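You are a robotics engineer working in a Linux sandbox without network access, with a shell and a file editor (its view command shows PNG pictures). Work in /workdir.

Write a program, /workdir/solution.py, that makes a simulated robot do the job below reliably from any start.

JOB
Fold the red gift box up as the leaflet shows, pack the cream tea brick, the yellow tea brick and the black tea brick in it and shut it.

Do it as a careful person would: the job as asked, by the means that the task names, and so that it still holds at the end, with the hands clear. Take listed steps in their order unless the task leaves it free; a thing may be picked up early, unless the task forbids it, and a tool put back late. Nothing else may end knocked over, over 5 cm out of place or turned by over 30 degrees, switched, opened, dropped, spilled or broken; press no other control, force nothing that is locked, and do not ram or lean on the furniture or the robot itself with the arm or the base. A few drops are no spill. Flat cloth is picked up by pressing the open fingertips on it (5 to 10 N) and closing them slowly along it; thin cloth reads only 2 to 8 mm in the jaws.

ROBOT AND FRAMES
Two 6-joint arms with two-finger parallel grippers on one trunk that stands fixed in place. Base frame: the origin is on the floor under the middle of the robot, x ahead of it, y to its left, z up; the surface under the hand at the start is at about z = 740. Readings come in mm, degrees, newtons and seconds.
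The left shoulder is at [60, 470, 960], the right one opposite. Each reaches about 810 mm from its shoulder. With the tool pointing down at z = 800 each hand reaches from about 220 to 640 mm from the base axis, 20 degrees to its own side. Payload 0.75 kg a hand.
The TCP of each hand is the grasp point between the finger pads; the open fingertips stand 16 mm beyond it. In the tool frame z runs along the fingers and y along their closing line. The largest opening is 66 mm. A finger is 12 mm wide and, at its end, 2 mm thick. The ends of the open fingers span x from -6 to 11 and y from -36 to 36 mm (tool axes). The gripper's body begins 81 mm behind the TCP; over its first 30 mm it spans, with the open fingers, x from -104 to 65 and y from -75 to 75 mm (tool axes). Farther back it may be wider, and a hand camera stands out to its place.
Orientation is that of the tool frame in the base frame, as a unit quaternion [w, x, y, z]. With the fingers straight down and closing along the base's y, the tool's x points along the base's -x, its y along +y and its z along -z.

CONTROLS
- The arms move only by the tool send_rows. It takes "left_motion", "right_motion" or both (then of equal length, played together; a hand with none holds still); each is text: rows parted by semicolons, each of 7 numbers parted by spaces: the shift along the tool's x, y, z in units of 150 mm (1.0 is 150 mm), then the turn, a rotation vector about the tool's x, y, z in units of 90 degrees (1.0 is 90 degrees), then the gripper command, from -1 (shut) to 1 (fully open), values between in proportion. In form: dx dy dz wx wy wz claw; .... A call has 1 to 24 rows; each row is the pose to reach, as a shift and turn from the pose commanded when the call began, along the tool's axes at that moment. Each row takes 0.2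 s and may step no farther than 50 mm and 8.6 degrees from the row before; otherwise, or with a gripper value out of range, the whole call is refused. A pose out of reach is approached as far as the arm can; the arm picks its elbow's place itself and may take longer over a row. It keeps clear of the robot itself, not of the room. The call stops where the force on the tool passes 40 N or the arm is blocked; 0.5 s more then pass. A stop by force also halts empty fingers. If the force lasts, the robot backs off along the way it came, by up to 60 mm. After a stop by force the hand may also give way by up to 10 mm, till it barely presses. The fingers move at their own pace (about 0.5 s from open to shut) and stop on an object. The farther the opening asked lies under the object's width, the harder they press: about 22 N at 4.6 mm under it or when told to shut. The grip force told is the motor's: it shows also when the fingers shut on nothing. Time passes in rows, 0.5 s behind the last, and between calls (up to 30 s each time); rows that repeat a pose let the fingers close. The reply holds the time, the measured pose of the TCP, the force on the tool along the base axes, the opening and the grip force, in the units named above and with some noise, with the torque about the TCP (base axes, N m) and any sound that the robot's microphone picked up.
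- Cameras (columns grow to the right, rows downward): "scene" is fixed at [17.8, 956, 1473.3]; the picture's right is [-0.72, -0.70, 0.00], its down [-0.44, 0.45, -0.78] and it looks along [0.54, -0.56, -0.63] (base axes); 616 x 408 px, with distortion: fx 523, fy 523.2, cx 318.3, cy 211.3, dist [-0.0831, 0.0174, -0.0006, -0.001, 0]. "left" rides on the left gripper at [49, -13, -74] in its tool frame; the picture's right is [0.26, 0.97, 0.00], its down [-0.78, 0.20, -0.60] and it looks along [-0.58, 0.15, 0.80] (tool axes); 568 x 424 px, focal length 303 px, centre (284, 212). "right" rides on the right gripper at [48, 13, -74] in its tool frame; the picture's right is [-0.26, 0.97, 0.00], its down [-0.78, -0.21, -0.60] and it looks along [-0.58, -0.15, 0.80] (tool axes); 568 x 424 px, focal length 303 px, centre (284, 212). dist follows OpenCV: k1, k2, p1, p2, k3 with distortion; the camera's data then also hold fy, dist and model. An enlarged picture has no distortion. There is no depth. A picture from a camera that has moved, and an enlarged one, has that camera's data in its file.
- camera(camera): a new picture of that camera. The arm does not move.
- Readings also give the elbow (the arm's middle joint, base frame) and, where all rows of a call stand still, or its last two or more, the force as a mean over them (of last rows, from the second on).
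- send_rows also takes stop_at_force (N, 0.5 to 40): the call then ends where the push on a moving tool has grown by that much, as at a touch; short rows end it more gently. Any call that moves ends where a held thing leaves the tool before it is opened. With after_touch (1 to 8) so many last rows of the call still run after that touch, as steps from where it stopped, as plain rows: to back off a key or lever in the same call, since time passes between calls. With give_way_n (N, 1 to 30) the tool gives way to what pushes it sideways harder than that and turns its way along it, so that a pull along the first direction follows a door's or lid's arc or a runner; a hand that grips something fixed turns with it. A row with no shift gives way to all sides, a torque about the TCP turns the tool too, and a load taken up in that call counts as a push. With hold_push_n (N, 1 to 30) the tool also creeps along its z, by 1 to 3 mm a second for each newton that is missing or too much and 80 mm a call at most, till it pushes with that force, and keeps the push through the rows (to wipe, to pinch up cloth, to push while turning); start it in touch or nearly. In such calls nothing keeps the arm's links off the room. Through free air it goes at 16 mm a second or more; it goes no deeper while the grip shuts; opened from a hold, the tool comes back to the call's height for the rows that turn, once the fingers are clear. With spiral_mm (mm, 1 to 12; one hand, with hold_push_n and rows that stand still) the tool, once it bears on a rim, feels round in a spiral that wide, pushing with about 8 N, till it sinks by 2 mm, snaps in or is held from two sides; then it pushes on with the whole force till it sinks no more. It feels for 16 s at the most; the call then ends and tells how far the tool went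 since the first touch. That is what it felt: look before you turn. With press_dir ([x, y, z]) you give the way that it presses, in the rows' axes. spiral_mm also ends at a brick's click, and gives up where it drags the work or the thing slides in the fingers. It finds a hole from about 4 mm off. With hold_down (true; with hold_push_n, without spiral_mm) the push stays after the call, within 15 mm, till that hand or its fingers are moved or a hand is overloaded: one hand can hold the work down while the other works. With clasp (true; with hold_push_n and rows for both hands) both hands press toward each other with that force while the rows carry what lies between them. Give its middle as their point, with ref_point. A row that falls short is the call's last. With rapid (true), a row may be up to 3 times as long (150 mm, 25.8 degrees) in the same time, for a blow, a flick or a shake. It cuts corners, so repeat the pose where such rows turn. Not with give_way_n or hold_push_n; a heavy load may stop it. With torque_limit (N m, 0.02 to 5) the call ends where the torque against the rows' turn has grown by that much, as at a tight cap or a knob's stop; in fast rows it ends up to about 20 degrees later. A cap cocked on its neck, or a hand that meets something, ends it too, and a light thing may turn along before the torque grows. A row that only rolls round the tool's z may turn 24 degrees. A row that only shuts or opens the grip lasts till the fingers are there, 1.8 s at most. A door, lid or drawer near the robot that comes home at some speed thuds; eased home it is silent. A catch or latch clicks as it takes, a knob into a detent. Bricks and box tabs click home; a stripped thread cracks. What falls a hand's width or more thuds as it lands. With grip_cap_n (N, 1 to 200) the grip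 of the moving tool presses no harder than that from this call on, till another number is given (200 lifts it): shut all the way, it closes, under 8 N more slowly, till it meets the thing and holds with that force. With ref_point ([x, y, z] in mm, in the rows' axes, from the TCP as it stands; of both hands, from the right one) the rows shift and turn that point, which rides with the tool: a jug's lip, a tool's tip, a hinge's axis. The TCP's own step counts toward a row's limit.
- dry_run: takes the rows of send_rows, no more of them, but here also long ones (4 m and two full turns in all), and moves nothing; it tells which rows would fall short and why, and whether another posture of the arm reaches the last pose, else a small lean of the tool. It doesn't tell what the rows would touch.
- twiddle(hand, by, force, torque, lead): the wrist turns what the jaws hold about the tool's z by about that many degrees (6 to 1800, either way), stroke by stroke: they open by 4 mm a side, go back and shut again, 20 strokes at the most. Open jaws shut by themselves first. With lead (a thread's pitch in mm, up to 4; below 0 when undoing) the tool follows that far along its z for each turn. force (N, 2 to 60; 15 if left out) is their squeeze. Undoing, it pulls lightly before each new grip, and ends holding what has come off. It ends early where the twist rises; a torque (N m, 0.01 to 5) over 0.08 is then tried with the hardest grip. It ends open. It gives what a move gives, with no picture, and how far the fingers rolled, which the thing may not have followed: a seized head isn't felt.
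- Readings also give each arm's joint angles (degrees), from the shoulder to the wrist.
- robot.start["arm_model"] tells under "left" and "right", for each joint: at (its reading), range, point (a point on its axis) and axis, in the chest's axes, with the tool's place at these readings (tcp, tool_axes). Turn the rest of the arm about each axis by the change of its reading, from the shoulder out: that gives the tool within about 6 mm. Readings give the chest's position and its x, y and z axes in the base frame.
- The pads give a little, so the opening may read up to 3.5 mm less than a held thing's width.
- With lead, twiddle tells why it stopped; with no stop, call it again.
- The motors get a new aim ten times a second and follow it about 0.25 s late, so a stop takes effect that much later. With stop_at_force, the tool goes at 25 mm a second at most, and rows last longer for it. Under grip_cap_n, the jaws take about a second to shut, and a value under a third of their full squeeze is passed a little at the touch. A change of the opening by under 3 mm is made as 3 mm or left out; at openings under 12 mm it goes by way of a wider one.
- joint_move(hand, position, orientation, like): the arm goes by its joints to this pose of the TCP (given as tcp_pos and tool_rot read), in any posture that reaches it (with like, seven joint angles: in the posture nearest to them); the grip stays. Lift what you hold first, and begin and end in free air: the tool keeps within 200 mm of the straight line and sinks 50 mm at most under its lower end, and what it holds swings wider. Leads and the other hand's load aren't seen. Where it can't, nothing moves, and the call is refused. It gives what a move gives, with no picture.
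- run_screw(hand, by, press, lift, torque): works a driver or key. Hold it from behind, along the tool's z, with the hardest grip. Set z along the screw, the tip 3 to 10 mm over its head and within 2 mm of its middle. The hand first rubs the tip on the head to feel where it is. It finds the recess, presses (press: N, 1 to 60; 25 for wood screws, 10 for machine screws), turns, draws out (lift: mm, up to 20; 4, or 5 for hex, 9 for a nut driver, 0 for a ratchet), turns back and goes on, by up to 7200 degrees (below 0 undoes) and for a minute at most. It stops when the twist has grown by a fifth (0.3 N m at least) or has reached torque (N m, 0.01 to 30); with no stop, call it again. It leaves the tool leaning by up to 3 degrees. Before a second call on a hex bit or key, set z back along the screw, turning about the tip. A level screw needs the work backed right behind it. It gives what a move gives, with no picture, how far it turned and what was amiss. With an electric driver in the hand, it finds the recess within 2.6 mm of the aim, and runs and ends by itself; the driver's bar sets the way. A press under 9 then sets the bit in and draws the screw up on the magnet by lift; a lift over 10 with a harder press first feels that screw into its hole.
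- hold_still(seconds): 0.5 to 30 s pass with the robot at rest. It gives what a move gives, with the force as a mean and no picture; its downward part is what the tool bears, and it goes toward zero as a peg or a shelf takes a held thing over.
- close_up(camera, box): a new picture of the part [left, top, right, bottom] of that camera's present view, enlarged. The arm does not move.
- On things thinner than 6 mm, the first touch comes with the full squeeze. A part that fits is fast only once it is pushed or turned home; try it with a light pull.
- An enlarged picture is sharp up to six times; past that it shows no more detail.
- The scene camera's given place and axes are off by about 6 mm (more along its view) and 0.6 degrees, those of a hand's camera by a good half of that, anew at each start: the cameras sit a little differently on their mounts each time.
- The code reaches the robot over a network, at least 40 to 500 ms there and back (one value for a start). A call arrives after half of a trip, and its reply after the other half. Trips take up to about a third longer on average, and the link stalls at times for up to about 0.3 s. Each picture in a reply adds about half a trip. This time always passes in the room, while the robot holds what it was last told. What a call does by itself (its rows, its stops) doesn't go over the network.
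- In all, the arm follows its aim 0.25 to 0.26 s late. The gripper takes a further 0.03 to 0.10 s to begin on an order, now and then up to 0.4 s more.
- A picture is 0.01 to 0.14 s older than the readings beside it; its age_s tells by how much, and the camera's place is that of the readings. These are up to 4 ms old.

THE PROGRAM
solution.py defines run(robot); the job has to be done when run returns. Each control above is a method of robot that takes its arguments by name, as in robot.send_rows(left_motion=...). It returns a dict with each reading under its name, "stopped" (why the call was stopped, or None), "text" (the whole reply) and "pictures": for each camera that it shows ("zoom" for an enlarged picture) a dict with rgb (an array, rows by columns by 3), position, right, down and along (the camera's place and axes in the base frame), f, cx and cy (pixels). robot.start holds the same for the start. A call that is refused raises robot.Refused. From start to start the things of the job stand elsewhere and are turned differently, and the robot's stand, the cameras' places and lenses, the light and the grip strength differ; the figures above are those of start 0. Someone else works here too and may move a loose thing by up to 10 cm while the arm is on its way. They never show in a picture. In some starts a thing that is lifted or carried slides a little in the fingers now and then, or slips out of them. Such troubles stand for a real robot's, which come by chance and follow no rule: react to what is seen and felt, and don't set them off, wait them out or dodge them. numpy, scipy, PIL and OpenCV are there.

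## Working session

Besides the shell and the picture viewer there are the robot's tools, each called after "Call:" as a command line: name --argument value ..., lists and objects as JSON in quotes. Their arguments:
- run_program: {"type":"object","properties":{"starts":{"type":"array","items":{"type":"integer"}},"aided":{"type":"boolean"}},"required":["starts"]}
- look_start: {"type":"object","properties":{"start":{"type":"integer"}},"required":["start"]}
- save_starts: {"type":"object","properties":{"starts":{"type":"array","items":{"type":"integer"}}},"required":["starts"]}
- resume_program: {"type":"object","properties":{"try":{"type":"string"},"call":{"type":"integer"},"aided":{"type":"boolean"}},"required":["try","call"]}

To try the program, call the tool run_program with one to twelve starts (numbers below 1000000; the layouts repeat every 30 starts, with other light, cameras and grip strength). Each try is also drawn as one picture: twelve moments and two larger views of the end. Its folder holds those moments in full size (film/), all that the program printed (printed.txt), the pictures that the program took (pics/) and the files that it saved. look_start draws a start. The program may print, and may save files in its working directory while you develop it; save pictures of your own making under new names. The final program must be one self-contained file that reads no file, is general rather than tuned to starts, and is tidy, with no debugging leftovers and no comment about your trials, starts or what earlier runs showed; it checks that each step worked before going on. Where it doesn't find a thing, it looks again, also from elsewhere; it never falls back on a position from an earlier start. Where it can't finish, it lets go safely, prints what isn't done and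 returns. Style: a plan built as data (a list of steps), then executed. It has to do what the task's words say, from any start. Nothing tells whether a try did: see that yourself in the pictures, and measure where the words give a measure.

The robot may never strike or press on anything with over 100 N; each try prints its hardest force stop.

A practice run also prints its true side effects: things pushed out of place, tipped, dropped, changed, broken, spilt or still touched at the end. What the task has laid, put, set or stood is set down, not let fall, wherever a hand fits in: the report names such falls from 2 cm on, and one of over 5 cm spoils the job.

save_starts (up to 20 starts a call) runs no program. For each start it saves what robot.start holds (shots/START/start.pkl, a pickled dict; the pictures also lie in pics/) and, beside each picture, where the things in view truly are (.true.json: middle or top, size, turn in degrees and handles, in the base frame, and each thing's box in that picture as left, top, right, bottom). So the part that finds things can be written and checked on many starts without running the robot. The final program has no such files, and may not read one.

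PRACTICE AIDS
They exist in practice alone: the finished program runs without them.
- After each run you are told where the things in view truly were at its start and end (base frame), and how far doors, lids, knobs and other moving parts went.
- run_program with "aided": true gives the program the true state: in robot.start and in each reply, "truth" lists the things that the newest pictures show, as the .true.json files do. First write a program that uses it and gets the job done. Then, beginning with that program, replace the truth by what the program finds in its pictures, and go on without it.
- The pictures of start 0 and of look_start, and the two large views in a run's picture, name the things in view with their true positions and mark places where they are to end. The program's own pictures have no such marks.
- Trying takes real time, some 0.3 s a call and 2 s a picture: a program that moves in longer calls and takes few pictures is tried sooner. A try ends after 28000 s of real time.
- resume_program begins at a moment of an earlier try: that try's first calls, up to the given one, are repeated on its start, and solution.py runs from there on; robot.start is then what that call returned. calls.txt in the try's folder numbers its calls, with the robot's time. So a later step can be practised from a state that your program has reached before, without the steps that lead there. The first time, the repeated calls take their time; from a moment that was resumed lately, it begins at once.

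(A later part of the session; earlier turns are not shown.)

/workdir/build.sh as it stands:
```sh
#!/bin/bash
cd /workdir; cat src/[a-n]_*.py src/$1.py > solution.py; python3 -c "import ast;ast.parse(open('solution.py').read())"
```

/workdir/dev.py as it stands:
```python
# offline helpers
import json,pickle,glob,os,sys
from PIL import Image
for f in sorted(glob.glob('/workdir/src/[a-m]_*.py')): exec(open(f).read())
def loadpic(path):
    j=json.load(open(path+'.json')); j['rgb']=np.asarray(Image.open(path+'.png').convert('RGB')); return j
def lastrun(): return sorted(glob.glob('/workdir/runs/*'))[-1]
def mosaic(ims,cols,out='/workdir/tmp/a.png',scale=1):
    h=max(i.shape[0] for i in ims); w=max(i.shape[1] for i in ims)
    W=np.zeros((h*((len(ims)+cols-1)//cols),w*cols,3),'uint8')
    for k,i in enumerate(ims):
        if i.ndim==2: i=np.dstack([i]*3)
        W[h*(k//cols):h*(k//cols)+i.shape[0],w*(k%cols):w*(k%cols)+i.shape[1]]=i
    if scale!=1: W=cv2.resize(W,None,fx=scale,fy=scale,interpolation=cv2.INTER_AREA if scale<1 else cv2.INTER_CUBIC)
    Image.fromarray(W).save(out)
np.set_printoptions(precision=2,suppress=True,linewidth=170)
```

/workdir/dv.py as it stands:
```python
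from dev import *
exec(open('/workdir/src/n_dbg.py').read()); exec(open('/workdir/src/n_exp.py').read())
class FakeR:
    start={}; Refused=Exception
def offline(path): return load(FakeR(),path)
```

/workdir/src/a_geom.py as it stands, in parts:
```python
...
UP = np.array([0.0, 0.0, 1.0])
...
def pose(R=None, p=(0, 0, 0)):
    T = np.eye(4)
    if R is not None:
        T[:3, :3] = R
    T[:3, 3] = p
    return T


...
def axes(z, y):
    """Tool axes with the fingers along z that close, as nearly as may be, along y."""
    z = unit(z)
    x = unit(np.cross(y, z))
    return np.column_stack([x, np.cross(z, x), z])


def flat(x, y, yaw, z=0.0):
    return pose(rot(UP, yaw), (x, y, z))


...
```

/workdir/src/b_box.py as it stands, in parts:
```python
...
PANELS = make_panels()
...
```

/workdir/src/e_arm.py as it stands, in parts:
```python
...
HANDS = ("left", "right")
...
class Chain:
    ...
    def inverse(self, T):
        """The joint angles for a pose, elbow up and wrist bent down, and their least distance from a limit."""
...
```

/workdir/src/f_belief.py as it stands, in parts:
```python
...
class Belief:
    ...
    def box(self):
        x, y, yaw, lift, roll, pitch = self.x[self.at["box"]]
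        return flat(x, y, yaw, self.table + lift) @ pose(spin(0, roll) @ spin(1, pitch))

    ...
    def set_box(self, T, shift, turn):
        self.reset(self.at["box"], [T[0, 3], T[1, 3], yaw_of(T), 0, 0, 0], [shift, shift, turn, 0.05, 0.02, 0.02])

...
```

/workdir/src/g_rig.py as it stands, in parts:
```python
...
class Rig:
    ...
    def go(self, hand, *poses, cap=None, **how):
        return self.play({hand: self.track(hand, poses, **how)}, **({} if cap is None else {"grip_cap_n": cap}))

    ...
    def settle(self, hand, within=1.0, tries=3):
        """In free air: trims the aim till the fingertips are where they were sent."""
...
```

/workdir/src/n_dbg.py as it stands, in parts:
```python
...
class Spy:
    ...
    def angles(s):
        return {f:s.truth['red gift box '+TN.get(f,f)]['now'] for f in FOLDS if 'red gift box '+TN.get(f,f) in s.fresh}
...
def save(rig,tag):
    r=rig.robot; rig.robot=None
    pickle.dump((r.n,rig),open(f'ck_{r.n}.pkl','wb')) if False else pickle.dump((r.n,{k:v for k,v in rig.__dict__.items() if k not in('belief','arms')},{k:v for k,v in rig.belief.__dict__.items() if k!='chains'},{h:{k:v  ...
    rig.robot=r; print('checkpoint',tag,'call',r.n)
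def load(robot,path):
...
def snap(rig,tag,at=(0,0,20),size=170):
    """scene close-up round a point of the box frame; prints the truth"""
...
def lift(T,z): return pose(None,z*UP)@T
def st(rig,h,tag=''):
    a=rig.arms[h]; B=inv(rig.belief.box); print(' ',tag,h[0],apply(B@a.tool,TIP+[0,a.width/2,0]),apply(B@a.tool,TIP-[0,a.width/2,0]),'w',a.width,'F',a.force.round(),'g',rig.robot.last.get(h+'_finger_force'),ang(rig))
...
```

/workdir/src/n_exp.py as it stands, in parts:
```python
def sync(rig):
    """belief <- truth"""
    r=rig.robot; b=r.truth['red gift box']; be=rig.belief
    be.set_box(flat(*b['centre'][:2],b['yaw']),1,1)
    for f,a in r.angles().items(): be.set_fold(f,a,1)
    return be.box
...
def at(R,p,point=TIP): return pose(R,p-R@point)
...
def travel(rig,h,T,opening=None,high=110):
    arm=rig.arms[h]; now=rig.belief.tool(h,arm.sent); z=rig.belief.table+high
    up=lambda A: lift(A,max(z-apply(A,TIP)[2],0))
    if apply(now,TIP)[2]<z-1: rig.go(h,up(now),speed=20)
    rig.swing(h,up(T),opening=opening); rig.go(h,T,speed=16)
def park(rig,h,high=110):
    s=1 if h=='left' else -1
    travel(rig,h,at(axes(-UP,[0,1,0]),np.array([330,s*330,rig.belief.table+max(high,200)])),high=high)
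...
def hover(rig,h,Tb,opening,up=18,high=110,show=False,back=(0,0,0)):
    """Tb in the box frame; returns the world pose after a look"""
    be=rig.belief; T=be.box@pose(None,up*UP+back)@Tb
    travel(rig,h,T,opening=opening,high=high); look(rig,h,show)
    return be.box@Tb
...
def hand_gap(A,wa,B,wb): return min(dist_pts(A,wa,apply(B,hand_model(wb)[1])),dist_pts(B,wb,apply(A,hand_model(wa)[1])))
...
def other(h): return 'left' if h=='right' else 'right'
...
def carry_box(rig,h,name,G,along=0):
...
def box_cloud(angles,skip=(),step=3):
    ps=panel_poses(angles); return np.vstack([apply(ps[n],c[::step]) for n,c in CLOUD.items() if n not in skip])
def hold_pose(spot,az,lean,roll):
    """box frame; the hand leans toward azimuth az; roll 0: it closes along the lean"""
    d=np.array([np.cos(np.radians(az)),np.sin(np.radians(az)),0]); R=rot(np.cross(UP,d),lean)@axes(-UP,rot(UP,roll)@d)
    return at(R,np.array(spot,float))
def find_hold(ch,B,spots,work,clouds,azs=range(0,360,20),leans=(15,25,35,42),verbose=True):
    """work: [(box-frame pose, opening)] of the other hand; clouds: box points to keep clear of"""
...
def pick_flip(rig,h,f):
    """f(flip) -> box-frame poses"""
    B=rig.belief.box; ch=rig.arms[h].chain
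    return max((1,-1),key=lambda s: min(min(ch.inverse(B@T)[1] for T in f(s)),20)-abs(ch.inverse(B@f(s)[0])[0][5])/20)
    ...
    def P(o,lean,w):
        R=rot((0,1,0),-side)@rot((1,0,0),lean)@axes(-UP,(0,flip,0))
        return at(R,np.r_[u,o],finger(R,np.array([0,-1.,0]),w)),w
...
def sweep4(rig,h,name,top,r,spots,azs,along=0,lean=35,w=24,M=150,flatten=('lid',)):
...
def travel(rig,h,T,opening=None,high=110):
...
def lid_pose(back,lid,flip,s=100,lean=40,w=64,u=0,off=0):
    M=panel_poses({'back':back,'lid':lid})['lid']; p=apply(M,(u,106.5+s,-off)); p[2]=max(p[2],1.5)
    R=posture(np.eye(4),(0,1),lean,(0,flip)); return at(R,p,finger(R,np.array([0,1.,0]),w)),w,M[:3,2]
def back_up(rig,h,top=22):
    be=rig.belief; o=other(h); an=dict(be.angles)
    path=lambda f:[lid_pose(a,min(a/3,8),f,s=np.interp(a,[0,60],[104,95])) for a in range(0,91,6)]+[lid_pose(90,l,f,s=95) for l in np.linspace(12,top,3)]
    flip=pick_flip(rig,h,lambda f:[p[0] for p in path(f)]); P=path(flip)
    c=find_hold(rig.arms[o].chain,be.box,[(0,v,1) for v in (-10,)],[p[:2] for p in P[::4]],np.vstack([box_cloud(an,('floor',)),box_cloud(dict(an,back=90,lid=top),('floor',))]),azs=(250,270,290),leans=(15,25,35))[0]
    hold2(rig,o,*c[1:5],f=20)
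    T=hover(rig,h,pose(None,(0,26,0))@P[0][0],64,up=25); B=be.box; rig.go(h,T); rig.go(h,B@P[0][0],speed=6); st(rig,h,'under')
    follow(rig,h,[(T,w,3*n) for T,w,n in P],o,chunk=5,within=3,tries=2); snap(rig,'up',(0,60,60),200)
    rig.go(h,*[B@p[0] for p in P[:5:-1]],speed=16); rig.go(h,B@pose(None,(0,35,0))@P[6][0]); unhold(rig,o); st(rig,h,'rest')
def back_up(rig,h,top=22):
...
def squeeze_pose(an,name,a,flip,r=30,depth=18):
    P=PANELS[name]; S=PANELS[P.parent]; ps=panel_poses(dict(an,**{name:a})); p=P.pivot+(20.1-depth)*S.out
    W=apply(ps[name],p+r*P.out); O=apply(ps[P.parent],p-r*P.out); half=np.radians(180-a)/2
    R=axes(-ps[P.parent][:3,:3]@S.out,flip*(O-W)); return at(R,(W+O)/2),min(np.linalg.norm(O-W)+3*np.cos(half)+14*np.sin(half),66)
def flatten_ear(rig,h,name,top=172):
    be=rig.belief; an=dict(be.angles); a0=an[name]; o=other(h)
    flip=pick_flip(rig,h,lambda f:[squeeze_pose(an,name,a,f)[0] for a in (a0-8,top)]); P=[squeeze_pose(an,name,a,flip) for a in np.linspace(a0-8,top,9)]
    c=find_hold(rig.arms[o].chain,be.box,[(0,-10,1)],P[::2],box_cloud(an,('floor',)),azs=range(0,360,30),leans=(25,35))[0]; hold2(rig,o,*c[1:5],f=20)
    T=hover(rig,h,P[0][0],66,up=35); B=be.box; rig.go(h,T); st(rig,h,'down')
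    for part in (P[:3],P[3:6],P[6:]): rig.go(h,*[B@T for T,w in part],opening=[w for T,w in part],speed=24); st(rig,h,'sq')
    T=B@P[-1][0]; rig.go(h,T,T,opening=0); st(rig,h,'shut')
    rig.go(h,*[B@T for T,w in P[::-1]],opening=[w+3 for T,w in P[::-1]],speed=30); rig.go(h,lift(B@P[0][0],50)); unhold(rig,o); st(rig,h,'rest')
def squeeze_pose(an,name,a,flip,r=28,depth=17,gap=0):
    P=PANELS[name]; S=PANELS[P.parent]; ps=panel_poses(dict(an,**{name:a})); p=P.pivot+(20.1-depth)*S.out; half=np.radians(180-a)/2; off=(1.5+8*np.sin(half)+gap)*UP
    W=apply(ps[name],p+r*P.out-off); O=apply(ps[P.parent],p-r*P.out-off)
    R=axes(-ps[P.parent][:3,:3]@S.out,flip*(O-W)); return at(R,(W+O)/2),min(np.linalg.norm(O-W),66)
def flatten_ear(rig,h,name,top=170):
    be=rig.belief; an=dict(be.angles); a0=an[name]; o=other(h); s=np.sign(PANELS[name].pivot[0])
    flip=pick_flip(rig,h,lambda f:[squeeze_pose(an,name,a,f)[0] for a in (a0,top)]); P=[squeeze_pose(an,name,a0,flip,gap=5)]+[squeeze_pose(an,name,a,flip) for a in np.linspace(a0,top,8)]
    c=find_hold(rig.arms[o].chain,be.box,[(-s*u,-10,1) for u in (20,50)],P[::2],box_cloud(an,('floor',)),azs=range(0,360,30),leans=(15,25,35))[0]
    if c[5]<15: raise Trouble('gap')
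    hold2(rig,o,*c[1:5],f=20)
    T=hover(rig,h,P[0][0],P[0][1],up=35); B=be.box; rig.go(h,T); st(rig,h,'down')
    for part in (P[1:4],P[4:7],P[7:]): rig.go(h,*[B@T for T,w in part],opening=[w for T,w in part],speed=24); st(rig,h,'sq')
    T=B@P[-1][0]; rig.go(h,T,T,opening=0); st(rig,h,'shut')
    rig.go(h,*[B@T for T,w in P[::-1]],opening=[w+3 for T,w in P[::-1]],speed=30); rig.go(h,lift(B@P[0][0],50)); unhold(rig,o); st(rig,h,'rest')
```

Call:
resume_program --try "044_start12" --call 454 --aided true

```text
start 12: the program crashed; ended at 726 s after 10 calls; force stops 0; side effects: none; picture: runs/049_start12/film.png
truly, at the start (base frame, mm): red gift box middle [406.0, 112.0, 741.0], turned 31.0 degrees; tea brick middle [551.0, -61.0, 749.0], turned 58.0 degrees; red gift box inside top [405.0, 113.0, 743.0], turned 31.0 degrees; tea brick middle [279.0, -153.0, 749.0], turned 10.0 degrees; tea brick middle [368.0, -188.0, 749.0], turned 105.0 degrees; red gift box back wall middle [363.0, 185.0, 741.0], turned to -0.0 degrees (shut 90.0, open 0.0); red gift box left back ear middle [257.0, 121.0, 741.0], turned to 0.0 degrees (shut 90.0, open 0.0); red gift box left side middle [299.0, 49.0, 741.0], turned to 0.0 degrees (shut 90.0, open 0.0); red gift box lid middle [323.0, 253.0, 741.0], turned to -0.0 degrees (shut 90.0, open 0.0); red gift box left lid wing middle [224.0, 197.0, 741.0], turned to 0.0 degrees (shut 90.0, open 0.0); red gift box left front ear middle [343.0, -26.0, 741.0], turned to -0.0 degrees (shut 90.0, open 0.0); red gift box front wall middle [449.0, 39.0, 741.0], turned to -0.0 degrees (shut 90.0, open 0.0); red gift box lid flap middle [285.0, 317.0, 741.0], turned to 0.0 degrees (shut 90.0, open 0.0);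 red gift box right back ear middle [470.0, 247.0, 741.0], turned to 0.0 degrees (shut 90.0, open 0.0); red gift box right lid wing middle [419.0, 313.0, 741.0], turned to 0.0 degrees (shut 90.0, open 0.0); red gift box wall top middle [462.0, 17.0, 741.0], turned to -0.0 degrees (shut 90.0, open 0.0)
truly, at the end (base frame, mm): red gift box middle [416.0, -83.0, 742.0], turned 1.0 degrees; tea brick middle [573.0, -171.0, 749.0], turned 110.0 degrees; red gift box inside top [416.0, -81.0, 743.0], turned 1.0 degrees; tea brick middle [256.0, -159.0, 749.0], turned 30.0 degrees; tea brick middle [307.0, -217.0, 749.0], turned 138.0 degrees; red gift box left side middle [314.0, -85.0, 764.0], turned to 88.7 degrees (shut 90.0, open 0.0); red gift box left back ear middle [338.0, -20.0, 765.0], turned to 76.5 degrees (shut 90.0, open 0.0); red gift box wall top middle [418.0, -142.0, 787.0], turned to 80.3 degrees (shut 90.0, open 0.0); red gift box inner wall middle [417.0, -138.0, 766.0], turned to 98.7 degrees (shut 90.0, open 0.0); red gift box front wall middle [418.0, -145.0, 764.0], turned to 89.4 degrees (shut 90.0, open 0.0); red gift box back wall middle [415.0, 1.0, 742.0], turned to -0.9 degrees (shut 90.0, open 0.0); red gift box left lid wing middle [314.0, 80.0, 763.0], turned to 81.8 degrees (shut 90.0, open 0.0); red gift box right front ear middle [491.0, -140.0, 765.0], turned to 89.6 degrees (shut 90.0, open 0.0); red gift box right back ear middle [493.0, -17.0, 765.0], turned to 75.7 degrees (shut 90.0, open 0.0); red gift box lid middle [413.0, 80.0, 746.0], turned to 5.2 degrees (shut 90.0, open 0.0); red gift box right side middle [518.0, -81.0, 764.0], turned to 88.7 degrees (shut 90.0, open 0.0)
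truly, parts that move: red gift box back wall turns from 90 (shut) to 0 (open) degrees: -0 at the start, -0.9 to -0 on the way, -0.9 at the end; red gift box left back ear turns from 90 (shut) to 0 (open) degrees: 0 at the start, 0 to 76.5 on the way, 76.5 at the end; red gift box left side turns from 90 (shut) to 0 (open) degrees: 0 at the start, 0 to 88.7 on the way, 88.7 at the end; red gift box lid turns from 90 (shut) to 0 (open) degrees: -0 at the start, -0 to 5.2 on the way, 5.2 at the end; red gift box left lid wing turns from 90 (shut) to 0 (open) degrees: 0 at the start, 0 to 81.8 on the way, 81.8 at the end; red gift box left front ear turns from 90 (shut) to 0 (open) degrees: -0 at the start, -0 to -0 on the way, -0 at the end; red gift box front wall turns from 90 (shut) to 0 (open) degrees: -0 at the start, -0 to 89.4 on the way, 89.4 at the end; red gift box lid flap turns from 90 (shut) to 0 (open) degrees: 0 at the start, 0 to 75.8 on the way, 75.8 at the end
[455 706s] pre box [416, -83, 742] 1 tilt 0 front=89 top=80 inner=98 back=0 lid=5 flap=75 rs=88 rfe=89 rbe=75 rw=83 ls=88 lbe=76 lw=81
carry -7.222865838600271
Traceback (most recent call last):
  File "solution.py", line 1362, in run
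    carry_box(rig,'left','left side',flat(390,20,-90,be.table),along=0); snap(rig,'L1',(0,100,20),220); sync(rig); save(rig,'L1')
    ~~~~~~~~~^^^^^^^^^^^^^^^^^^^^^^^^^^^^^^^^^^^^^^^^^^^^^^^^^^^^^^^^^^
  File "solution.py", line 991, in carry_box
    T=hover(rig,h,Tb,26,up=32); rig.go(h,T); rig.go(h,T,T,opening=0,cap=200); B=be.box
  File "solution.py", line 922, in hover
    travel(rig,h,T,opening=opening,high=high); look(rig,h,show)
    ~~~~~~^^^^^^^^^^^^^^^^^^^^^^^^^^^^^^^^^^^
  File "solution.py", line 1297, in travel
    rig.swing(h,up(T),opening=opening); rig.go(h,T,speed=16)
                                        ~~~~~~^^^^^^^^^^^^^^
  File "solution.py", line 699, in go
    return self.play({hand: self.track(hand, poses, **how)}, **({} if cap is None else {"grip_cap_n": cap}))
                            ~~~~~~~~~~^^^^^^^^^^^^^^^^^^^^
  File "solution.py", line 692, in track
    readings += [arm.reading_for(T) for T in part]
                 ~~~~~~~~~~~~~~~^^^
  File "solution.py", line 612, in reading_for
    raise Trouble(f"the {self.hand} hand does not reach {np.round(T[:3, 3])}")
<run_path>.Trouble: the left hand does not reach [313. -81. 826.]
```

```bash
cd /workdir; cat > src/x_2.py <<'EOF'
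def run(robot):
    rig=load(robot,'044_start12/ck_454.pkl'); be=rig.belief
    snap(rig,'pre',(0,100,20),220); B=sync(rig); park(rig,'right'); park(rig,'left')
    carry_box(rig,'right','left side',flat(470,0,90,be.table),along=0); snap(rig,'L1',(0,100,20),220); sync(rig); save(rig,'L1')
    for h in ('right','left'):
        park(rig,h); flatten_ear(rig,h,other(h)+' back ear'); park(rig,h); snap(rig,'ears',(0,100,20),220); sync(rig)
    save(rig,'ears')
    if min(be.angles['left back ear'],be.angles['right back ear'])<83: return
    park(rig,'left'); park(rig,'right'); carry_box(rig,'right','left side',flat(415,-60,0,be.table),along=0); snap(rig,'L4',(0,100,20),220); sync(rig); park(rig,'right'); save(rig,'L4')
    back_up(rig,'left'); park(rig,'left',200); snap(rig,'back',(0,60,60),200); sync(rig)
    save(rig,'back')
EOF
./build.sh x_2; cat > tmp/t.py <<'EOF'
from dv import *
rig=offline('044_start12/ck_454.pkl'); be=rig.belief; be.set_box(flat(470,0,90),1,1); an=dict(be.angles)
for h in HANDS:
    name=other(h)+' back ear'; a0=76; top=170; s=np.sign(PANELS[name].pivot[0])
    flip=pick_flip(rig,h,lambda f:[squeeze_pose(an,name,a,f)[0] for a in (a0,top)]); P=[squeeze_pose(an,name,a0,flip,gap=5)]+[squeeze_pose(an,name,a,flip) for a in np.linspace(a0,top,8)]
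    print([(round(rig.arms[h].chain.inverse(be.box@T)[1]),round(w)) for T,w in P])
    c=find_hold(rig.arms[other(h)].chain,be.box,[(-s*u,-10,1) for u in (20,50)],P[::2],box_cloud(an,('floor',)),azs=range(0,360,30),leans=(15,25,35))[0]
EOF
PYTHONPATH=. python3 tmp/t.py
```

```text
Traceback (most recent call last):
  File "/workdir/tmp/t.py", line 1, in <module>
    from dv import *
  File "/workdir/dv.py", line 1, in <module>
    from dev import *
  File "/workdir/dev.py", line 4, in <module>
    for f in sorted(glob.glob('/workdir/src/[a-m]_*.py')): exec(open(f).read())
                                                           ~~~~^^^^^^^^^^^^^^^^
  File "<string>", line 2, in <module>
ModuleNotFoundError: No module named 'cv2'
```

```bash
cd /workdir; echo $PYTHONPATH; PYTHONPATH=.:$PYTHONPATH python3 tmp/t.py; cat > t.sh <<'EOF'
#!/bin/bash
cd /workdir; PYTHONPATH=/workdir:$PYTHONPATH python3 "$@"
EOF
chmod +x t.sh
```

```text
[(25, 60), (24, 54), (24, 50), (23, 45), (23, 39), (22, 33), (22, 25), (22, 17), (22, 9)]
hold ((np.float64(-50.0), -10, 1), 120, 15, 135, 15, 18, 17, 74)
[(25, 60), (24, 54), (24, 50), (23, 45), (23, 39), (22, 33), (22, 25), (22, 17), (22, 9)]
hold ((np.float64(50.0), -10, 1), 60, 15, 45, 15, 18, 17, 74)
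```

```bash
cd /workdir; sed -i 's/for u in (20,50)\],P\[::2\]/for u in (50,65)],P[::2]/; s/if c\[5\]<15: raise/if c[5]<12: raise/' src/n_exp.py; ./build.sh x_2
```

```text
(no output)
```

Call:
resume_program --try "044_start12" --call 454 --aided true

```text
start 12: the program ran to its end; ended at 888 s after 105 calls; force stops 0; side effects: none; picture: runs/050_start12/film.png
truly, at the start (base frame, mm): red gift box middle [406.0, 112.0, 741.0], turned 31.0 degrees; tea brick middle [551.0, -61.0, 749.0], turned 58.0 degrees; red gift box inside top [405.0, 113.0, 743.0], turned 31.0 degrees; tea brick middle [279.0, -153.0, 749.0], turned 10.0 degrees; tea brick middle [368.0, -188.0, 749.0], turned 105.0 degrees; red gift box back wall middle [363.0, 185.0, 741.0], turned to -0.0 degrees (shut 90.0, open 0.0); red gift box left back ear middle [257.0, 121.0, 741.0], turned to 0.0 degrees (shut 90.0, open 0.0); red gift box left side middle [299.0, 49.0, 741.0], turned to 0.0 degrees (shut 90.0, open 0.0); red gift box lid middle [323.0, 253.0, 741.0], turned to -0.0 degrees (shut 90.0, open 0.0); red gift box left lid wing middle [224.0, 197.0, 741.0], turned to 0.0 degrees (shut 90.0, open 0.0); red gift box left front ear middle [343.0, -26.0, 741.0], turned to -0.0 degrees (shut 90.0, open 0.0); red gift box front wall middle [449.0, 39.0, 741.0], turned to -0.0 degrees (shut 90.0, open 0.0); red gift box lid flap middle [285.0, 317.0, 741.0], turned to 0.0 degrees (shut 90.0, open 0.0); red gift box right back ear middle [470.0, 247.0, 741.0], turned to 0.0 degrees (shut 90.0, open 0.0); red gift box right lid wing middle [419.0, 313.0, 741.0], turned to 0.0 degrees (shut 90.0, open 0.0); red gift box wall top middle [462.0, 17.0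, 741.0], turned to -0.0 degrees (shut 90.0, open 0.0)
truly, at the end (base frame, mm): red gift box middle [414.0, -62.0, 741.0], turned 0.0 degrees; tea brick middle [573.0, -171.0, 749.0], turned 110.0 degrees; red gift box inside top [414.0, -61.0, 743.0], turned 0.0 degrees; tea brick middle [256.0, -159.0, 749.0], turned 30.0 degrees; red gift box wall top middle [415.0, -121.0, 787.0], turned to 80.4 degrees (shut 90.0, open 0.0); red gift box inner wall middle [414.0, -117.0, 766.0], turned to 98.6 degrees (shut 90.0, open 0.0); red gift box front wall middle [415.0, -124.0, 764.0], turned to 89.4 degrees (shut 90.0, open 0.0); red gift box right front ear middle [488.0, -120.0, 764.0], turned to 89.6 degrees (shut 90.0, open 0.0); red gift box left side middle [313.0, -63.0, 764.0], turned to 90.8 degrees (shut 90.0, open 0.0); red gift box right side middle [516.0, -62.0, 764.0], turned to 89.5 degrees (shut 90.0, open 0.0); red gift box left back ear middle [338.0, -6.0, 764.0], turned to 94.0 degrees (shut 90.0, open 0.0); red gift box right back ear middle [490.0, -6.0, 764.0], turned to 95.2 degrees (shut 90.0, open 0.0); red gift box back wall middle [413.0, 18.0, 754.0], turned to 33.8 degrees (shut 90.0, open 0.0); red gift box lid middle [413.0, 79.0, 804.0], turned to 7.8 degrees (shut 90.0, open 0.0); red gift box left lid wing middle [314.0, 69.0, 818.0], turned to 81.8 degrees (shut 90.0, open 0.0); red gift box right lid wing middle [512.0, 71.0, 818.0], turned to 83.8 degrees (shut 90.0, open 0.0)
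truly, parts that move: red gift box back wall turns from 90 (shut) to 0 (open) degrees: -0 at the start, -0.9 to 89.7 on the way, 33.8 at the end; red gift box left back ear turns from 90 (shut) to 0 (open) degrees: 0 at the start, 0 to 172 on the way, 94 at the end; red gift box left side turns from 90 (shut) to 0 (open) degrees: 0 at the start, 0 to 91.7 on the way, 90.8 at the end; red gift box lid turns from 90 (shut) to 0 (open) degrees: -0 at the start, -0 to 24.9 on the way, 7.8 at the end; red gift box left lid wing turns from 90 (shut) to 0 (open) degrees: 0 at the start, 0 to 81.8 on the way, 81.8 at the end; red gift box left front ear turns from 90 (shut) to 0 (open) degrees: -0 at the start, -0 to -0 on the way, -0 at the end; red gift box front wall turns from 90 (shut) to 0 (open) degrees: -0 at the start, -0 to 89.5 on the way, 89.4 at the end; red gift box lid flap turns from 90 (shut) to 0 (open) degrees: 0 at the start, 0 to 75.8 on the way, 71.2 at the end
50.0), -10, 1), 120, 15, 135, 15, 17, 17, 74)
   look left 35 72 shift [-0.4  3.7 -0.6]
  down l [115.   31.3  26.3] [78.4 78.4 27.2] w 59.7 F [-1.  0.  3.] g 0.0 | [471, 3] t0 flap=76
  sq l [109.1  31.6  26.5] [73.7 60.3 27.4] w 45.6 F [-12.  10.   2.] g 0.5 | [471, 3] t0 rbe=101
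  sq l [106.1  31.4  26.4] [81.1 39.9 26.9] w 26.4 F [-11.   9.   2.] g 0.3 | [471, 4] t0 rs=92 rbe=144
  sq l [103.1  31.4  27. ] [94.1 32.2 27.2] w 9.0 F [ 10. -10.  -6.] g 0.3 | [471, 4] t0 rbe=172
  shut l [102.   31.4  27.2] [96.  31.9 27.3] w 6.0 F [ 11. -12.  -2.] g 33.1 | [471, 4] t0 rs=90
  rest l [116.   28.1  78.6] [77.3 78.2 79.4] w 63.3 F [ 1. -1. -6.] g 0.1 | [470, 2] t0 rbe=95
[516 817s] ears box [470, 2, 741] 90 tilt 0 front=89 top=80 inner=98 lid=6 flap=75 rs=89 rbe=95 rw=83 ls=90 lbe=94 lw=81
checkpoint ears call 516
carry 17.32816253110162
   look right 49 63 shift [0.  0.  0.9]
[533 848s] L4 box [414, -63, 742] 0 tilt 0 front=89 top=80 inner=98 lid=6 flap=75 rs=89 rbe=95 rw=83 ls=90 lbe=94 lw=81
checkpoint L4 call 536
hold ((0, -10, 1), 270, 15, 90, 3, 4, 26, 70)
   look left 93 114 shift [1.6 0.3 0.7]
  under l [  0.8 209.4   9. ] [  0.7 160.2  49.4] w 63.6 F [-7.  6.  5.] g 0.2 | [414, -62] t0 lid=8
  f0 f[-1.  3.] lag[ 0. -1.] l [  0.9 194.4  52.6] [  0.6 145.9  93.7] w 63.6 F [-1.  0. -8.] g 0.8 | [414, -62] t0 back=10 lid=19
  f3 f[-2.  2.] lag[-2.  0.] l [  0.7 164.4  97.7] [  0.5 115.7 138.6] w 63.6 F [-0.  1. -8.] g 0.6 | [414, -62] t0 back=27 lid=25
  f6 f[-5.  0.] lag[-0. -1.] l [ -0.7 121.  125.6] [ -0.7  72.5 166.7] w 63.6 F [-9.  9.  2.] g 0.2 | [414, -62] t0 back=48
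  f9 f[-7. -2.] lag[0. 1.] l [ -0.5  73.  136.6] [ -0.6  24.4 177.7] w 63.6 F [-11.  10.   0.] g 0.5 | [414, -62] t0 back=69
  f12 f[-6. -3.] lag[0. 3.] l [ -1.   33.7 132.1] [ -1.3 -14.9 172.6] w 63.3 F [-10.  12.  -0.] g 0.1 | [414, -62] t0 back=88 lid=22
   [550] ['the right wrist leant on something, up to 8 N']
  f15 f[-5. -2.] lag[-2.  0.] l [  1.2  29.7 132.5] [  0.6 -18.6 172.5] w 62.7 F [-15.  18.   2.] g 0.1 | [414, -62] t0 back=90
[551 875s] up box [414, -62, 741] 0 tilt 0 front=89 top=80 inner=98 back=89 lid=21 flap=75 rs=89 rfe=89 rbe=95 rw=83 ls=90 lbe=94
   [552] ['the right wrist leant on something, up to 8 N']
  rest l [  0.1 209.6  85.1] [  0.  161.  125.6] w 63.3 F [ 8. -6. -5.] g 0.1 | [414, -63] t0 lid=8 flap=72
[559 888s] back box [414, -62, 741] 0 tilt 0 front=89 top=80 inner=98 back=33 lid=7 rs=89 rfe=89 rbe=95 rw=83 ls=90 lbe=94 lw=81
checkpoint back call 559
```

```bash
cd /workdir
python3 - <<'EOF'
import json
t=json.load(open('/workdir/shots/12/pics/000_scene.true.json'))
t=t if isinstance(t,list) else t.get('things',t)
for x in t:
    if 'brick' in x['name'] or 'inside' in x['name'] or x['name']=='red gift box': print(x)
EOF
```

```text
{'name': 'red gift box', 'centre': [406.0, 112.0, 741.0], 'size': [203.0, 123.0, 3.0], 'yaw': 31.0, 'tilt': 0, 'foot_top_z': [740.0, 743.0], 'box': [299, 197, 390, 240]}
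{'name': 'tea brick', 'centre': [551.0, -61.0, 749.0], 'size': [44.0, 76.0, 18.0], 'yaw': 58.0, 'tilt': 0, 'foot_top_z': [740.0, 758.0], 'box': [304, 147, 331, 171]}
{'name': 'red gift box inside', 'top': [405.0, 113.0, 743.0], 'size': [176.0, 86.0], 'yaw': 31.0}
{'name': 'tea brick', 'centre': [279.0, -153.0, 749.0], 'size': [44.0, 76.0, 18.0], 'yaw': 10.0, 'tilt': 0, 'foot_top_z': [740.0, 758.0], 'box': [413, 154, 432, 178]}
{'name': 'tea brick', 'centre': [368.0, -188.0, 749.0], 'size': [44.0, 76.0, 18.0], 'yaw': 105.0, 'tilt': 0, 'foot_top_z': [740.0, 758.0], 'box': [381, 142, 409, 158]}
```

```bash
cd /workdir; cat >> src/n_exp.py <<'EOF'
def pack(rig,h,Bk,u):
    be=rig.belief; ch=rig.arms[h].chain; arm=rig.arms[h]
    G=lambda f: at(axes(-UP,(f,0,0)),np.array([0,0,8.]))
    def sc(T): q,r=ch.inverse(T); return min(r,20)-abs(q[5])/20
    f=max((1,-1),key=lambda f: sc(Bk@G(f))); T=Bk@G(f)
    travel(rig,h,lift(T,20),opening=60); rig.go(h,T); rig.settle(h); rig.go(h,T,T,opening=0,cap=15); print('w',arm.width)
    f=max((1,-1),key=lambda f: sc(be.box@pose(None,(u,3,3))@G(f))); Tb=pose(None,(u,3,3))@G(f)
    T=hover(rig,h,Tb,0,up=55); rig.go(h,lift(T,4),speed=14); rig.go(h,T,push=-2*UP); st(rig,h,'set'); rig.go(h,T,T,opening=50); rig.go(h,lift(T,60))
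EOF
cat > src/x_2.py <<'EOF'
def run(robot):
    rig=load(robot,'050_start12/ck_559.pkl'); be=rig.belief
    snap(rig,'pre',(0,100,20),220); B=sync(rig); park(rig,'right')
    for (x,y,a),u in (((256,-159,30),-55),((307,-217,138),0),((573,-171,110),55)):
        pack(rig,'right',flat(x,y,a,be.table),u)
    park(rig,'right'); snap(rig,'packed',(0,30,20),170); sync(rig); print(rig.robot.bricks); save(rig,'packed')
EOF
./build.sh x_2
```

```text
(no output)
```

Call:
resume_program --try "050_start12" --call 559 --aided true

```text
start 12: the program ran to its end; ended at 965 s after 52 calls; force stops 0; side effects: none; picture: runs/051_start12/film.png
truly, at the start (base frame, mm): red gift box middle [406.0, 112.0, 741.0], turned 31.0 degrees; tea brick middle [551.0, -61.0, 749.0], turned 58.0 degrees; red gift box inside top [405.0, 113.0, 743.0], turned 31.0 degrees; tea brick middle [279.0, -153.0, 749.0], turned 10.0 degrees; tea brick middle [368.0, -188.0, 749.0], turned 105.0 degrees; red gift box back wall middle [363.0, 185.0, 741.0], turned to -0.0 degrees (shut 90.0, open 0.0); red gift box left back ear middle [257.0, 121.0, 741.0], turned to 0.0 degrees (shut 90.0, open 0.0); red gift box left side middle [299.0, 49.0, 741.0], turned to 0.0 degrees (shut 90.0, open 0.0); red gift box lid middle [323.0, 253.0, 741.0], turned to -0.0 degrees (shut 90.0, open 0.0); red gift box left lid wing middle [224.0, 197.0, 741.0], turned to 0.0 degrees (shut 90.0, open 0.0); red gift box left front ear middle [343.0, -26.0, 741.0], turned to -0.0 degrees (shut 90.0, open 0.0); red gift box front wall middle [449.0, 39.0, 741.0], turned to -0.0 degrees (shut 90.0, open 0.0); red gift box lid flap middle [285.0, 317.0, 741.0], turned to 0.0 degrees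 (shut 90.0, open 0.0); red gift box right back ear middle [470.0, 247.0, 741.0], turned to 0.0 degrees (shut 90.0, open 0.0); red gift box right lid wing middle [419.0, 313.0, 741.0], turned to 0.0 degrees (shut 90.0, open 0.0); red gift box wall top middle [462.0, 17.0, 741.0], turned to -0.0 degrees (shut 90.0, open 0.0)
truly, at the end (base frame, mm): red gift box middle [412.0, -63.0, 741.0], turned 0.0 degrees; tea brick middle [463.0, -57.0, 752.0], turned -180.0 degrees; tea brick middle [355.0, -56.0, 752.0], turned -1.0 degrees; tea brick middle [408.0, -57.0, 752.0], turned 180.0 degrees; red gift box lid flap middle [411.0, 113.0, 859.0], turned to 71.2 degrees (shut 90.0, open 0.0); red gift box wall top middle [412.0, -121.0, 787.0], turned to 80.4 degrees (shut 90.0, open 0.0); red gift box front wall middle [412.0, -125.0, 764.0], turned to 89.4 degrees (shut 90.0, open 0.0); red gift box inner wall middle [412.0, -117.0, 766.0], turned to 98.6 degrees (shut 90.0, open 0.0); red gift box left lid wing middle [312.0, 69.0, 818.0], turned to 81.8 degrees (shut 90.0, open 0.0); red gift box lid middle [411.0, 78.0, 804.0], turned to 7.8 degrees (shut 90.0, open 0.0); red gift box right front ear middle [485.0, -121.0, 764.0], turned to 89.6 degrees (shut 90.0, open 0.0); red gift box left side middle [311.0, -63.0, 764.0], turned to 90.5 degrees (shut 90.0, open 0.0); red gift box right lid wing middle [510.0, 70.0, 818.0], turned to 83.8 degrees (shut 90.0, open 0.0); red gift box left back ear middle [336.0, -7.0, 764.0], turned to 94.0 degrees (shut 90.0, open 0.0); red gift box right side middle [514.0, -62.0, 764.0], turned to 89.5 degrees (shut 90.0, open 0.0); red gift box back wall middle [412.0, 18.0, 754.0], turned to 33.9 degrees (shut 90.0, open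 0.0)
truly, parts that move: red gift box back wall turns from 90 (shut) to 0 (open) degrees: -0 at the start, -0.9 to 89.7 on the way, 33.9 at the end; red gift box left back ear turns from 90 (shut) to 0 (open) degrees: 0 at the start, 0 to 172 on the way, 94 at the end; red gift box left side turns from 90 (shut) to 0 (open) degrees: 0 at the start, 0 to 91.7 on the way, 90.5 at the end; red gift box lid turns from 90 (shut) to 0 (open) degrees: -0 at the start, -0 to 24.9 on the way, 7.8 at the end; red gift box left lid wing turns from 90 (shut) to 0 (open) degrees: 0 at the start, 0 to 81.8 on the way, 81.8 at the end; red gift box left front ear turns from 90 (shut) to 0 (open) degrees: -0 at the start, -0 to -0 on the way, -0 at the end; red gift box front wall turns from 90 (shut) to 0 (open) degrees: -0 at the start, -0 to 89.4 on the way, 89.4 at the end; red gift box lid flap turns from 90 (shut) to 0 (open) degrees: 0 at the start, 0 to 75.8 on the way, 71.2 at the end
[560 888s] pre box [414, -62, 741] 0 tilt 0 top=80 inner=98 back=33 lid=7 flap=71 rs=89 rfe=89 rbe=95 rw=83 ls=90 lbe=94 lw=81
w 43.5
   look right 16 42 shift [ 1.1 -0.7 -0.3]
  set r [-79.2   4.3  10.5] [-35.7   4.   10.3] w 43.5 F [5. 6. 9.] g 12.8 | [414, -62] t0 front=89 top=80 inner=99 back=34 lid=8 flap=71 rs=90 rfe=90 rbe=95 ls=91 lbe=94 lw=82
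w 43.5
   look right 20 23 shift [0.7 0.  0.6]
  set r [-23.7   3.2  10. ] [19.8  3.3  9.8] w 43.5 F [4. 4. 5.] g 12.6 | [412, -63] t0 rw=84
w 43.5
   look right 38 71 shift [ 0.5 -0.2  0.2]
  set r [28.6  2.3  9.6] [72.   2.6  9.1] w 43.5 F [-11. -10.   6.] g 12.9 | [412, -63] t0 
[611 965s] packed box [412, -63, 741] 0 tilt 0 top=80 inner=98 back=33 lid=7 flap=71 rs=89 rfe=89 rw=83 ls=90 lbe=94 lw=81
[{'name': 'tea brick', 'centre': [463.0, -57.0, 752.0], 'size': [44.0, 76.0, 18.0], 'yaw': -180.0, 'tilt': 0, 'foot_top_z': [743.0, 761.0]}, {'name': 'tea brick', 'centre': [355.0, -56.0, 752.0], 'size': [44.0, 76.0, 18.0], 'yaw': -1.0, 'tilt': 0, 'foot_top_z': [743.0, 761.0]}, {'name': 'tea brick', 'centre': [408.0, -57.0, 752.0], 'size': [44.0, 76.0, 18.0], 'yaw': 180.0, 'tilt': 0, 'foot_top_z': [743.0, 761.0]}]
checkpoint packed call 611
```

```bash
cd /workdir
cat >> src/n_exp.py <<'EOF'
def shut_path(flip,u,b0,l0):
    P=[lid_pose(a,l0+12*(a-b0)/(90-b0),flip,s=np.interp(a,[b0,70],[100,92]),u=u) for a in np.linspace(b0,90,10)]
    Q=[lid_pose(90,l,flip,s=np.interp(l,[25,55],[92,76]),w=np.interp(l,[50,65],[64,0]),u=u) for l in np.arange(25,81,5)]
    return P,Q
def shut(rig,h):
    be=rig.belief; o=other(h); an=dict(be.angles)
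    flip=pick_flip(rig,h,lambda f:[p[0] for p in sum(shut_path(f,20,an['back'],an['lid']),[])]); P,Q=shut_path(flip,20,an['back'],an['lid'])
    fo=pick_flip(rig,o,lambda f:[hold_pose((-15,-50.5,47),270,40,90+90*f)]); H=hold_pose((-15,-50.5,47),270,40,90+90*fo)
    print('gap',min(hand_gap(T,w,H,0) for T,w,n in Q))
    T=hover(rig,o,H,0,up=12); rig.go(o,T,T,push=[-8*UP,-15*UP]); st(rig,o,'horn')
    T=hover(rig,h,pose(None,(0,28,-5))@P[0][0],64,up=15,high=150); B=be.box; rig.go(h,T); rig.go(h,B@P[0][0],speed=6); st(rig,h,'under')
    def push(path):
        rig.go(h,*[B@T for T,w,n in path],opening=[w for T,w,n in path],push=[B[:3,:3]@n*3 for T,w,n in path]); st(rig,h)
    push(P[:5]); push(P[5:])
    for k in range(0,len(Q),2): push(Q[k:k+2])
    st(rig,o); snap(rig,'in',(0,-20,40),130); save(rig,'in')
EOF
cat > src/x_2.py <<'EOF'
def run(robot):
    rig=load(robot,'044_start12/ck_436.pkl'); be=rig.belief
    snap(rig,'pre',(0,100,20),220); B=sync(rig)
    sweep4(rig,'left','flap',178,27,[(u,v,1) for u in (-20,0) for v in (145,)],[250,270,290],0); snap(rig,'flap',(0,150,0),200); sync(rig)
    if be.angles['flap']<86: return
    park(rig,'right'); park(rig,'left')
    carry_box(rig,'right','left side',flat(470,0,90,be.table),along=0); snap(rig,'L1',(0,100,20),220); sync(rig); save(rig,'L1')
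    for h in ('right','left'):
        park(rig,h); flatten_ear(rig,h,other(h)+' back ear'); park(rig,h); snap(rig,'ears',(0,100,20),220); sync(rig)
    park(rig,'left'); park(rig,'right'); carry_box(rig,'right','left side',flat(415,-40,0,be.table),along=0); snap(rig,'L4',(0,100,20),220); sync(rig); park(rig,'right'); save(rig,'L4')
    back_up(rig,'left'); park(rig,'left',200); snap(rig,'back',(0,60,60),200); sync(rig); park(rig,'right')
    for (x,y,a),u in (((256,-159,30),-52),((307,-217,138),1),((573,-171,110),53)):
        pack(rig,'right',flat(x,y,a,be.table),u)
    park(rig,'right'); snap(rig,'packed',(0,30,20),170); sync(rig); save(rig,'packed')
    shut(rig,'left')
EOF
sed -i 's/azs=(250,270,290),leans=(15,25,35))\[0\]/azs=(250,270,290),leans=(30,35))[0]/' src/n_exp.py
./build.sh x_2
```

```text
(no output)
```

Call:
resume_program --try "044_start12" --call 436 --aided true

```text
start 12: the program ran to its end; ended at 991 s after 198 calls; force stops 0; side effects: brick box lid is still touched; picture: runs/052_start12/film.png
truly, at the start (base frame, mm): red gift box middle [406.0, 112.0, 741.0], turned 31.0 degrees; tea brick middle [551.0, -61.0, 749.0], turned 58.0 degrees; red gift box inside top [405.0, 113.0, 743.0], turned 31.0 degrees; tea brick middle [279.0, -153.0, 749.0], turned 10.0 degrees; tea brick middle [368.0, -188.0, 749.0], turned 105.0 degrees; red gift box back wall middle [363.0, 185.0, 741.0], turned to -0.0 degrees (shut 90.0, open 0.0); red gift box left back ear middle [257.0, 121.0, 741.0], turned to 0.0 degrees (shut 90.0, open 0.0); red gift box left side middle [299.0, 49.0, 741.0], turned to 0.0 degrees (shut 90.0, open 0.0); red gift box lid middle [323.0, 253.0, 741.0], turned to -0.0 degrees (shut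 90.0, open 0.0); red gift box left lid wing middle [224.0, 197.0, 741.0], turned to 0.0 degrees (shut 90.0, open 0.0); red gift box left front ear middle [343.0, -26.0, 741.0], turned to -0.0 degrees (shut 90.0, open 0.0); red gift box front wall middle [449.0, 39.0, 741.0], turned to -0.0 degrees (shut 90.0, open 0.0); red gift box lid flap middle [285.0, 317.0, 741.0], turned to 0.0 degrees (shut 90.0, open 0.0); red gift box right back ear middle [470.0, 247.0, 741.0], turned to 0.0 degrees (shut 90.0, open 0.0); red gift box right lid wing middle [419.0, 313.0, 741.0], turned to 0.0 degrees (shut 90.0, open 0.0); red gift box wall top middle [462.0, 17.0, 741.0], turned to -0.0 degrees (shut 90.0, open 0.0)
truly, at the end (base frame, mm): red gift box middle [418.0, -76.0, 741.0], turned 0.0 degrees; tea brick middle [469.0, -63.0, 752.0], turned -179.0 degrees; tea brick middle [366.0, -64.0, 752.0], turned -1.0 degrees; tea brick middle [417.0, -67.0, 752.0], turned 180.0 degrees; red gift box wall top middle [418.0, -135.0, 786.0], turned to 94.4 degrees (shut 90.0, open 0.0); red gift box inner wall middle [418.0, -131.0, 764.0], turned to 84.7 degrees (shut 90.0, open 0.0); red gift box front wall middle [418.0, -138.0, 764.0], turned to 89.4 degrees (shut 90.0, open 0.0); red gift box lid middle [418.0, -53.0, 827.0], turned to 45.2 degrees (shut 90.0, open 0.0); red gift box lid flap middle [418.0, -104.0, 855.0], turned to 93.4 degrees (shut 90.0, open 0.0); red gift box right lid wing middle [517.0, -67.0, 818.0], turned to 84.6 degrees (shut 90.0, open 0.0); red gift box left side middle [316.0, -76.0, 764.0], turned to 89.4 degrees (shut 90.0, open 0.0); red gift box right front ear middle [491.0, -135.0, 764.0], turned to 89.6 degrees (shut 90.0, open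 0.0); red gift box left lid wing middle [317.0, -66.0, 818.0], turned to 77.0 degrees (shut 90.0, open 0.0); red gift box back wall middle [418.0, -14.0, 764.0], turned to 88.7 degrees (shut 90.0, open 0.0); red gift box left back ear middle [342.0, -19.0, 764.0], turned to 92.8 degrees (shut 90.0, open 0.0); red gift box right back ear middle [494.0, -20.0, 764.0], turned to 93.8 degrees (shut 90.0, open 0.0)
truly, parts that move: red gift box back wall turns from 90 (shut) to 0 (open) degrees: -0 at the start, -0.8 to 90.8 on the way, 88.7 at the end; red gift box left back ear turns from 90 (shut) to 0 (open) degrees: 0 at the start, 0 to 172 on the way, 92.8 at the end; red gift box left side turns from 90 (shut) to 0 (open) degrees: 0 at the start, 0 to 91.7 on the way, 89.4 at the end; red gift box lid turns from 90 (shut) to 0 (open) degrees: -0 at the start, -0 to 45.6 on the way, 45.2 at the end; red gift box left lid wing turns from 90 (shut) to 0 (open) degrees: 0 at the start, 0 to 81.9 on the way, 77 at the end; red gift box left front ear turns from 90 (shut) to 0 (open) degrees: -0 at the start, -0 to -0 on the way, -0 at the end; red gift box front wall turns from 90 (shut) to 0 (open) degrees: -0 at the start, -0 to 89.5 on the way, 89.4 at the end; red gift box lid flap turns from 90 (shut) to 0 (open) degrees: 0 at the start, 0 to 172 on the way, 93.4 at the end
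.  -0.] g 0.3 | [414, -42] t4 back=83 lid=23
  f15 f[-7. -2.] lag[0. 1.] l [  0.3  27.8 131.7] [ -0.2 -20.5 172.6] w 63.3 F [-10.  11.  -0.] g 0.5 | [414, -42] t4 back=87
[554 874s] up box [414, -42, 746] 1 tilt 4 front=89 top=95 inner=84 back=86 lid=22 flap=93 rs=90 rfe=89 rbe=93 rw=83 ls=90 lbe=92
  rest l [  0.3 209.1  86. ] [  0.1 160.6 126.6] w 63.3 F [ 9. -5. -4.] g 0.1 | [415, -53] t0 back=30 lid=7 flap=74
[562 887s] back box [415, -53, 742] 1 tilt 0 front=89 top=95 inner=84 back=29 lid=6 rs=90 rfe=89 rbe=93 rw=83 ls=90 lbe=92 lw=81
w 43.5
   look right 17 40 shift [ 1.3 -1.2 -0.3]
  set r [-73.6   0.6   9.9] [-30.1   0.4  10. ] w 43.5 F [ -6. -11.   5.] g 12.4 | [415, -53] t0 
w 43.5
   look right 22 23 shift [0.1 0.1 0.4]
  set r [-20.4   3.   11.5] [23.1  2.9 11.9] w 43.5 F [-7. -8.  7.] g 12.5 | [415, -53] t0 
w 43.5
   look right 48 76 shift [ 0.4 -0.8  0.2]
  set r [28.6  5.2 12.8] [72.4  5.4 12.7] w 43.8 F [14. 14. 11.] g 13.7 | [414, -53] t0 
[616 968s] packed box [412, -53, 741] 1 tilt 0 front=89 top=94 inner=84 back=29 lid=6 flap=73 rfe=89 rw=83 ls=90 lbe=92 lw=81
checkpoint packed call 616
gap 12.322531370523294
   look right 27 55 shift [-1.3  0.5 -0.3]
  horn r [-15.7 -47.9  42.1] [-15.7 -47.9  42.1] w 0.0 F [-2. -1. 13.] g 25.4 | [412, -53] t0 
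   look left 103 122 shift [ 1.9  0.3 -0.4]
  under l [ 19.9 182.6  81.6] [ 19.8 134.  122.2] w 63.3 F [-9.  6.  2.] g 0.0 | [412, -53] t0 
   l [ 19.4 121.2 129.1] [ 19.4  72.9 170. ] w 63.3 F [-10.   8.  -1.] g 0.6 | [412, -53] t0 back=57 lid=12
   l [ 19.2  33.7 133.5] [ 19.1 -14.6 174.4] w 63.3 F [-12.  12.  -0.] g 0.4 | [412, -53] t0 back=90 lid=18
   l [ 20.5  18.4 126. ] [ 20.4 -29.9 166.9] w 63.3 F [-10.  12.   2.] g 0.0 | [412, -53] t0 lid=28
   l [ 20.4   9.5 112.6] [ 20.  -38.9 153.4] w 63.3 F [-9. 12.  3.] g 0.1 | [412, -53] t0 lid=37
   l [ 21.6   2.5 106.5] [ 21.3 -45.6 147.7] w 63.3 F [-14.  17.  10.] g 0.1 | [413, -55] t0 lid=43 ls=90 lw=81
   l [ 20.8 -15.3 111.9] [ 20.6 -32.  127.5] w 22.8 F [  9. -12.  18.] g 6.2 | [413, -68] t0 flap=93 lw=79
   l [ 25.8 -18.5 113.3] [ 25.8 -18.5 113.3] w 0.0 F [-11.  13.  23.] g 23.4 | [415, -71] t0 back=88 lid=46 lw=78
   l [ 28.7 -24.1 112.9] [ 28.7 -24.1 112.9] w 0.0 F [-14.  18.  27.] g 23.6 | [418, -76] t0 
   r [-17.2 -50.7  35.8] [-17.2 -50.7  35.8] w 0.0 F [1. 0. 3.] g 25.5 | [418, -76] t0 
[634 991s] in box [418, -76, 741] 0 tilt 0 front=89 top=94 inner=84 back=88 lid=45 flap=93 rfe=89 rw=84 ls=89 lbe=92 lw=77
checkpoint in call 634
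```

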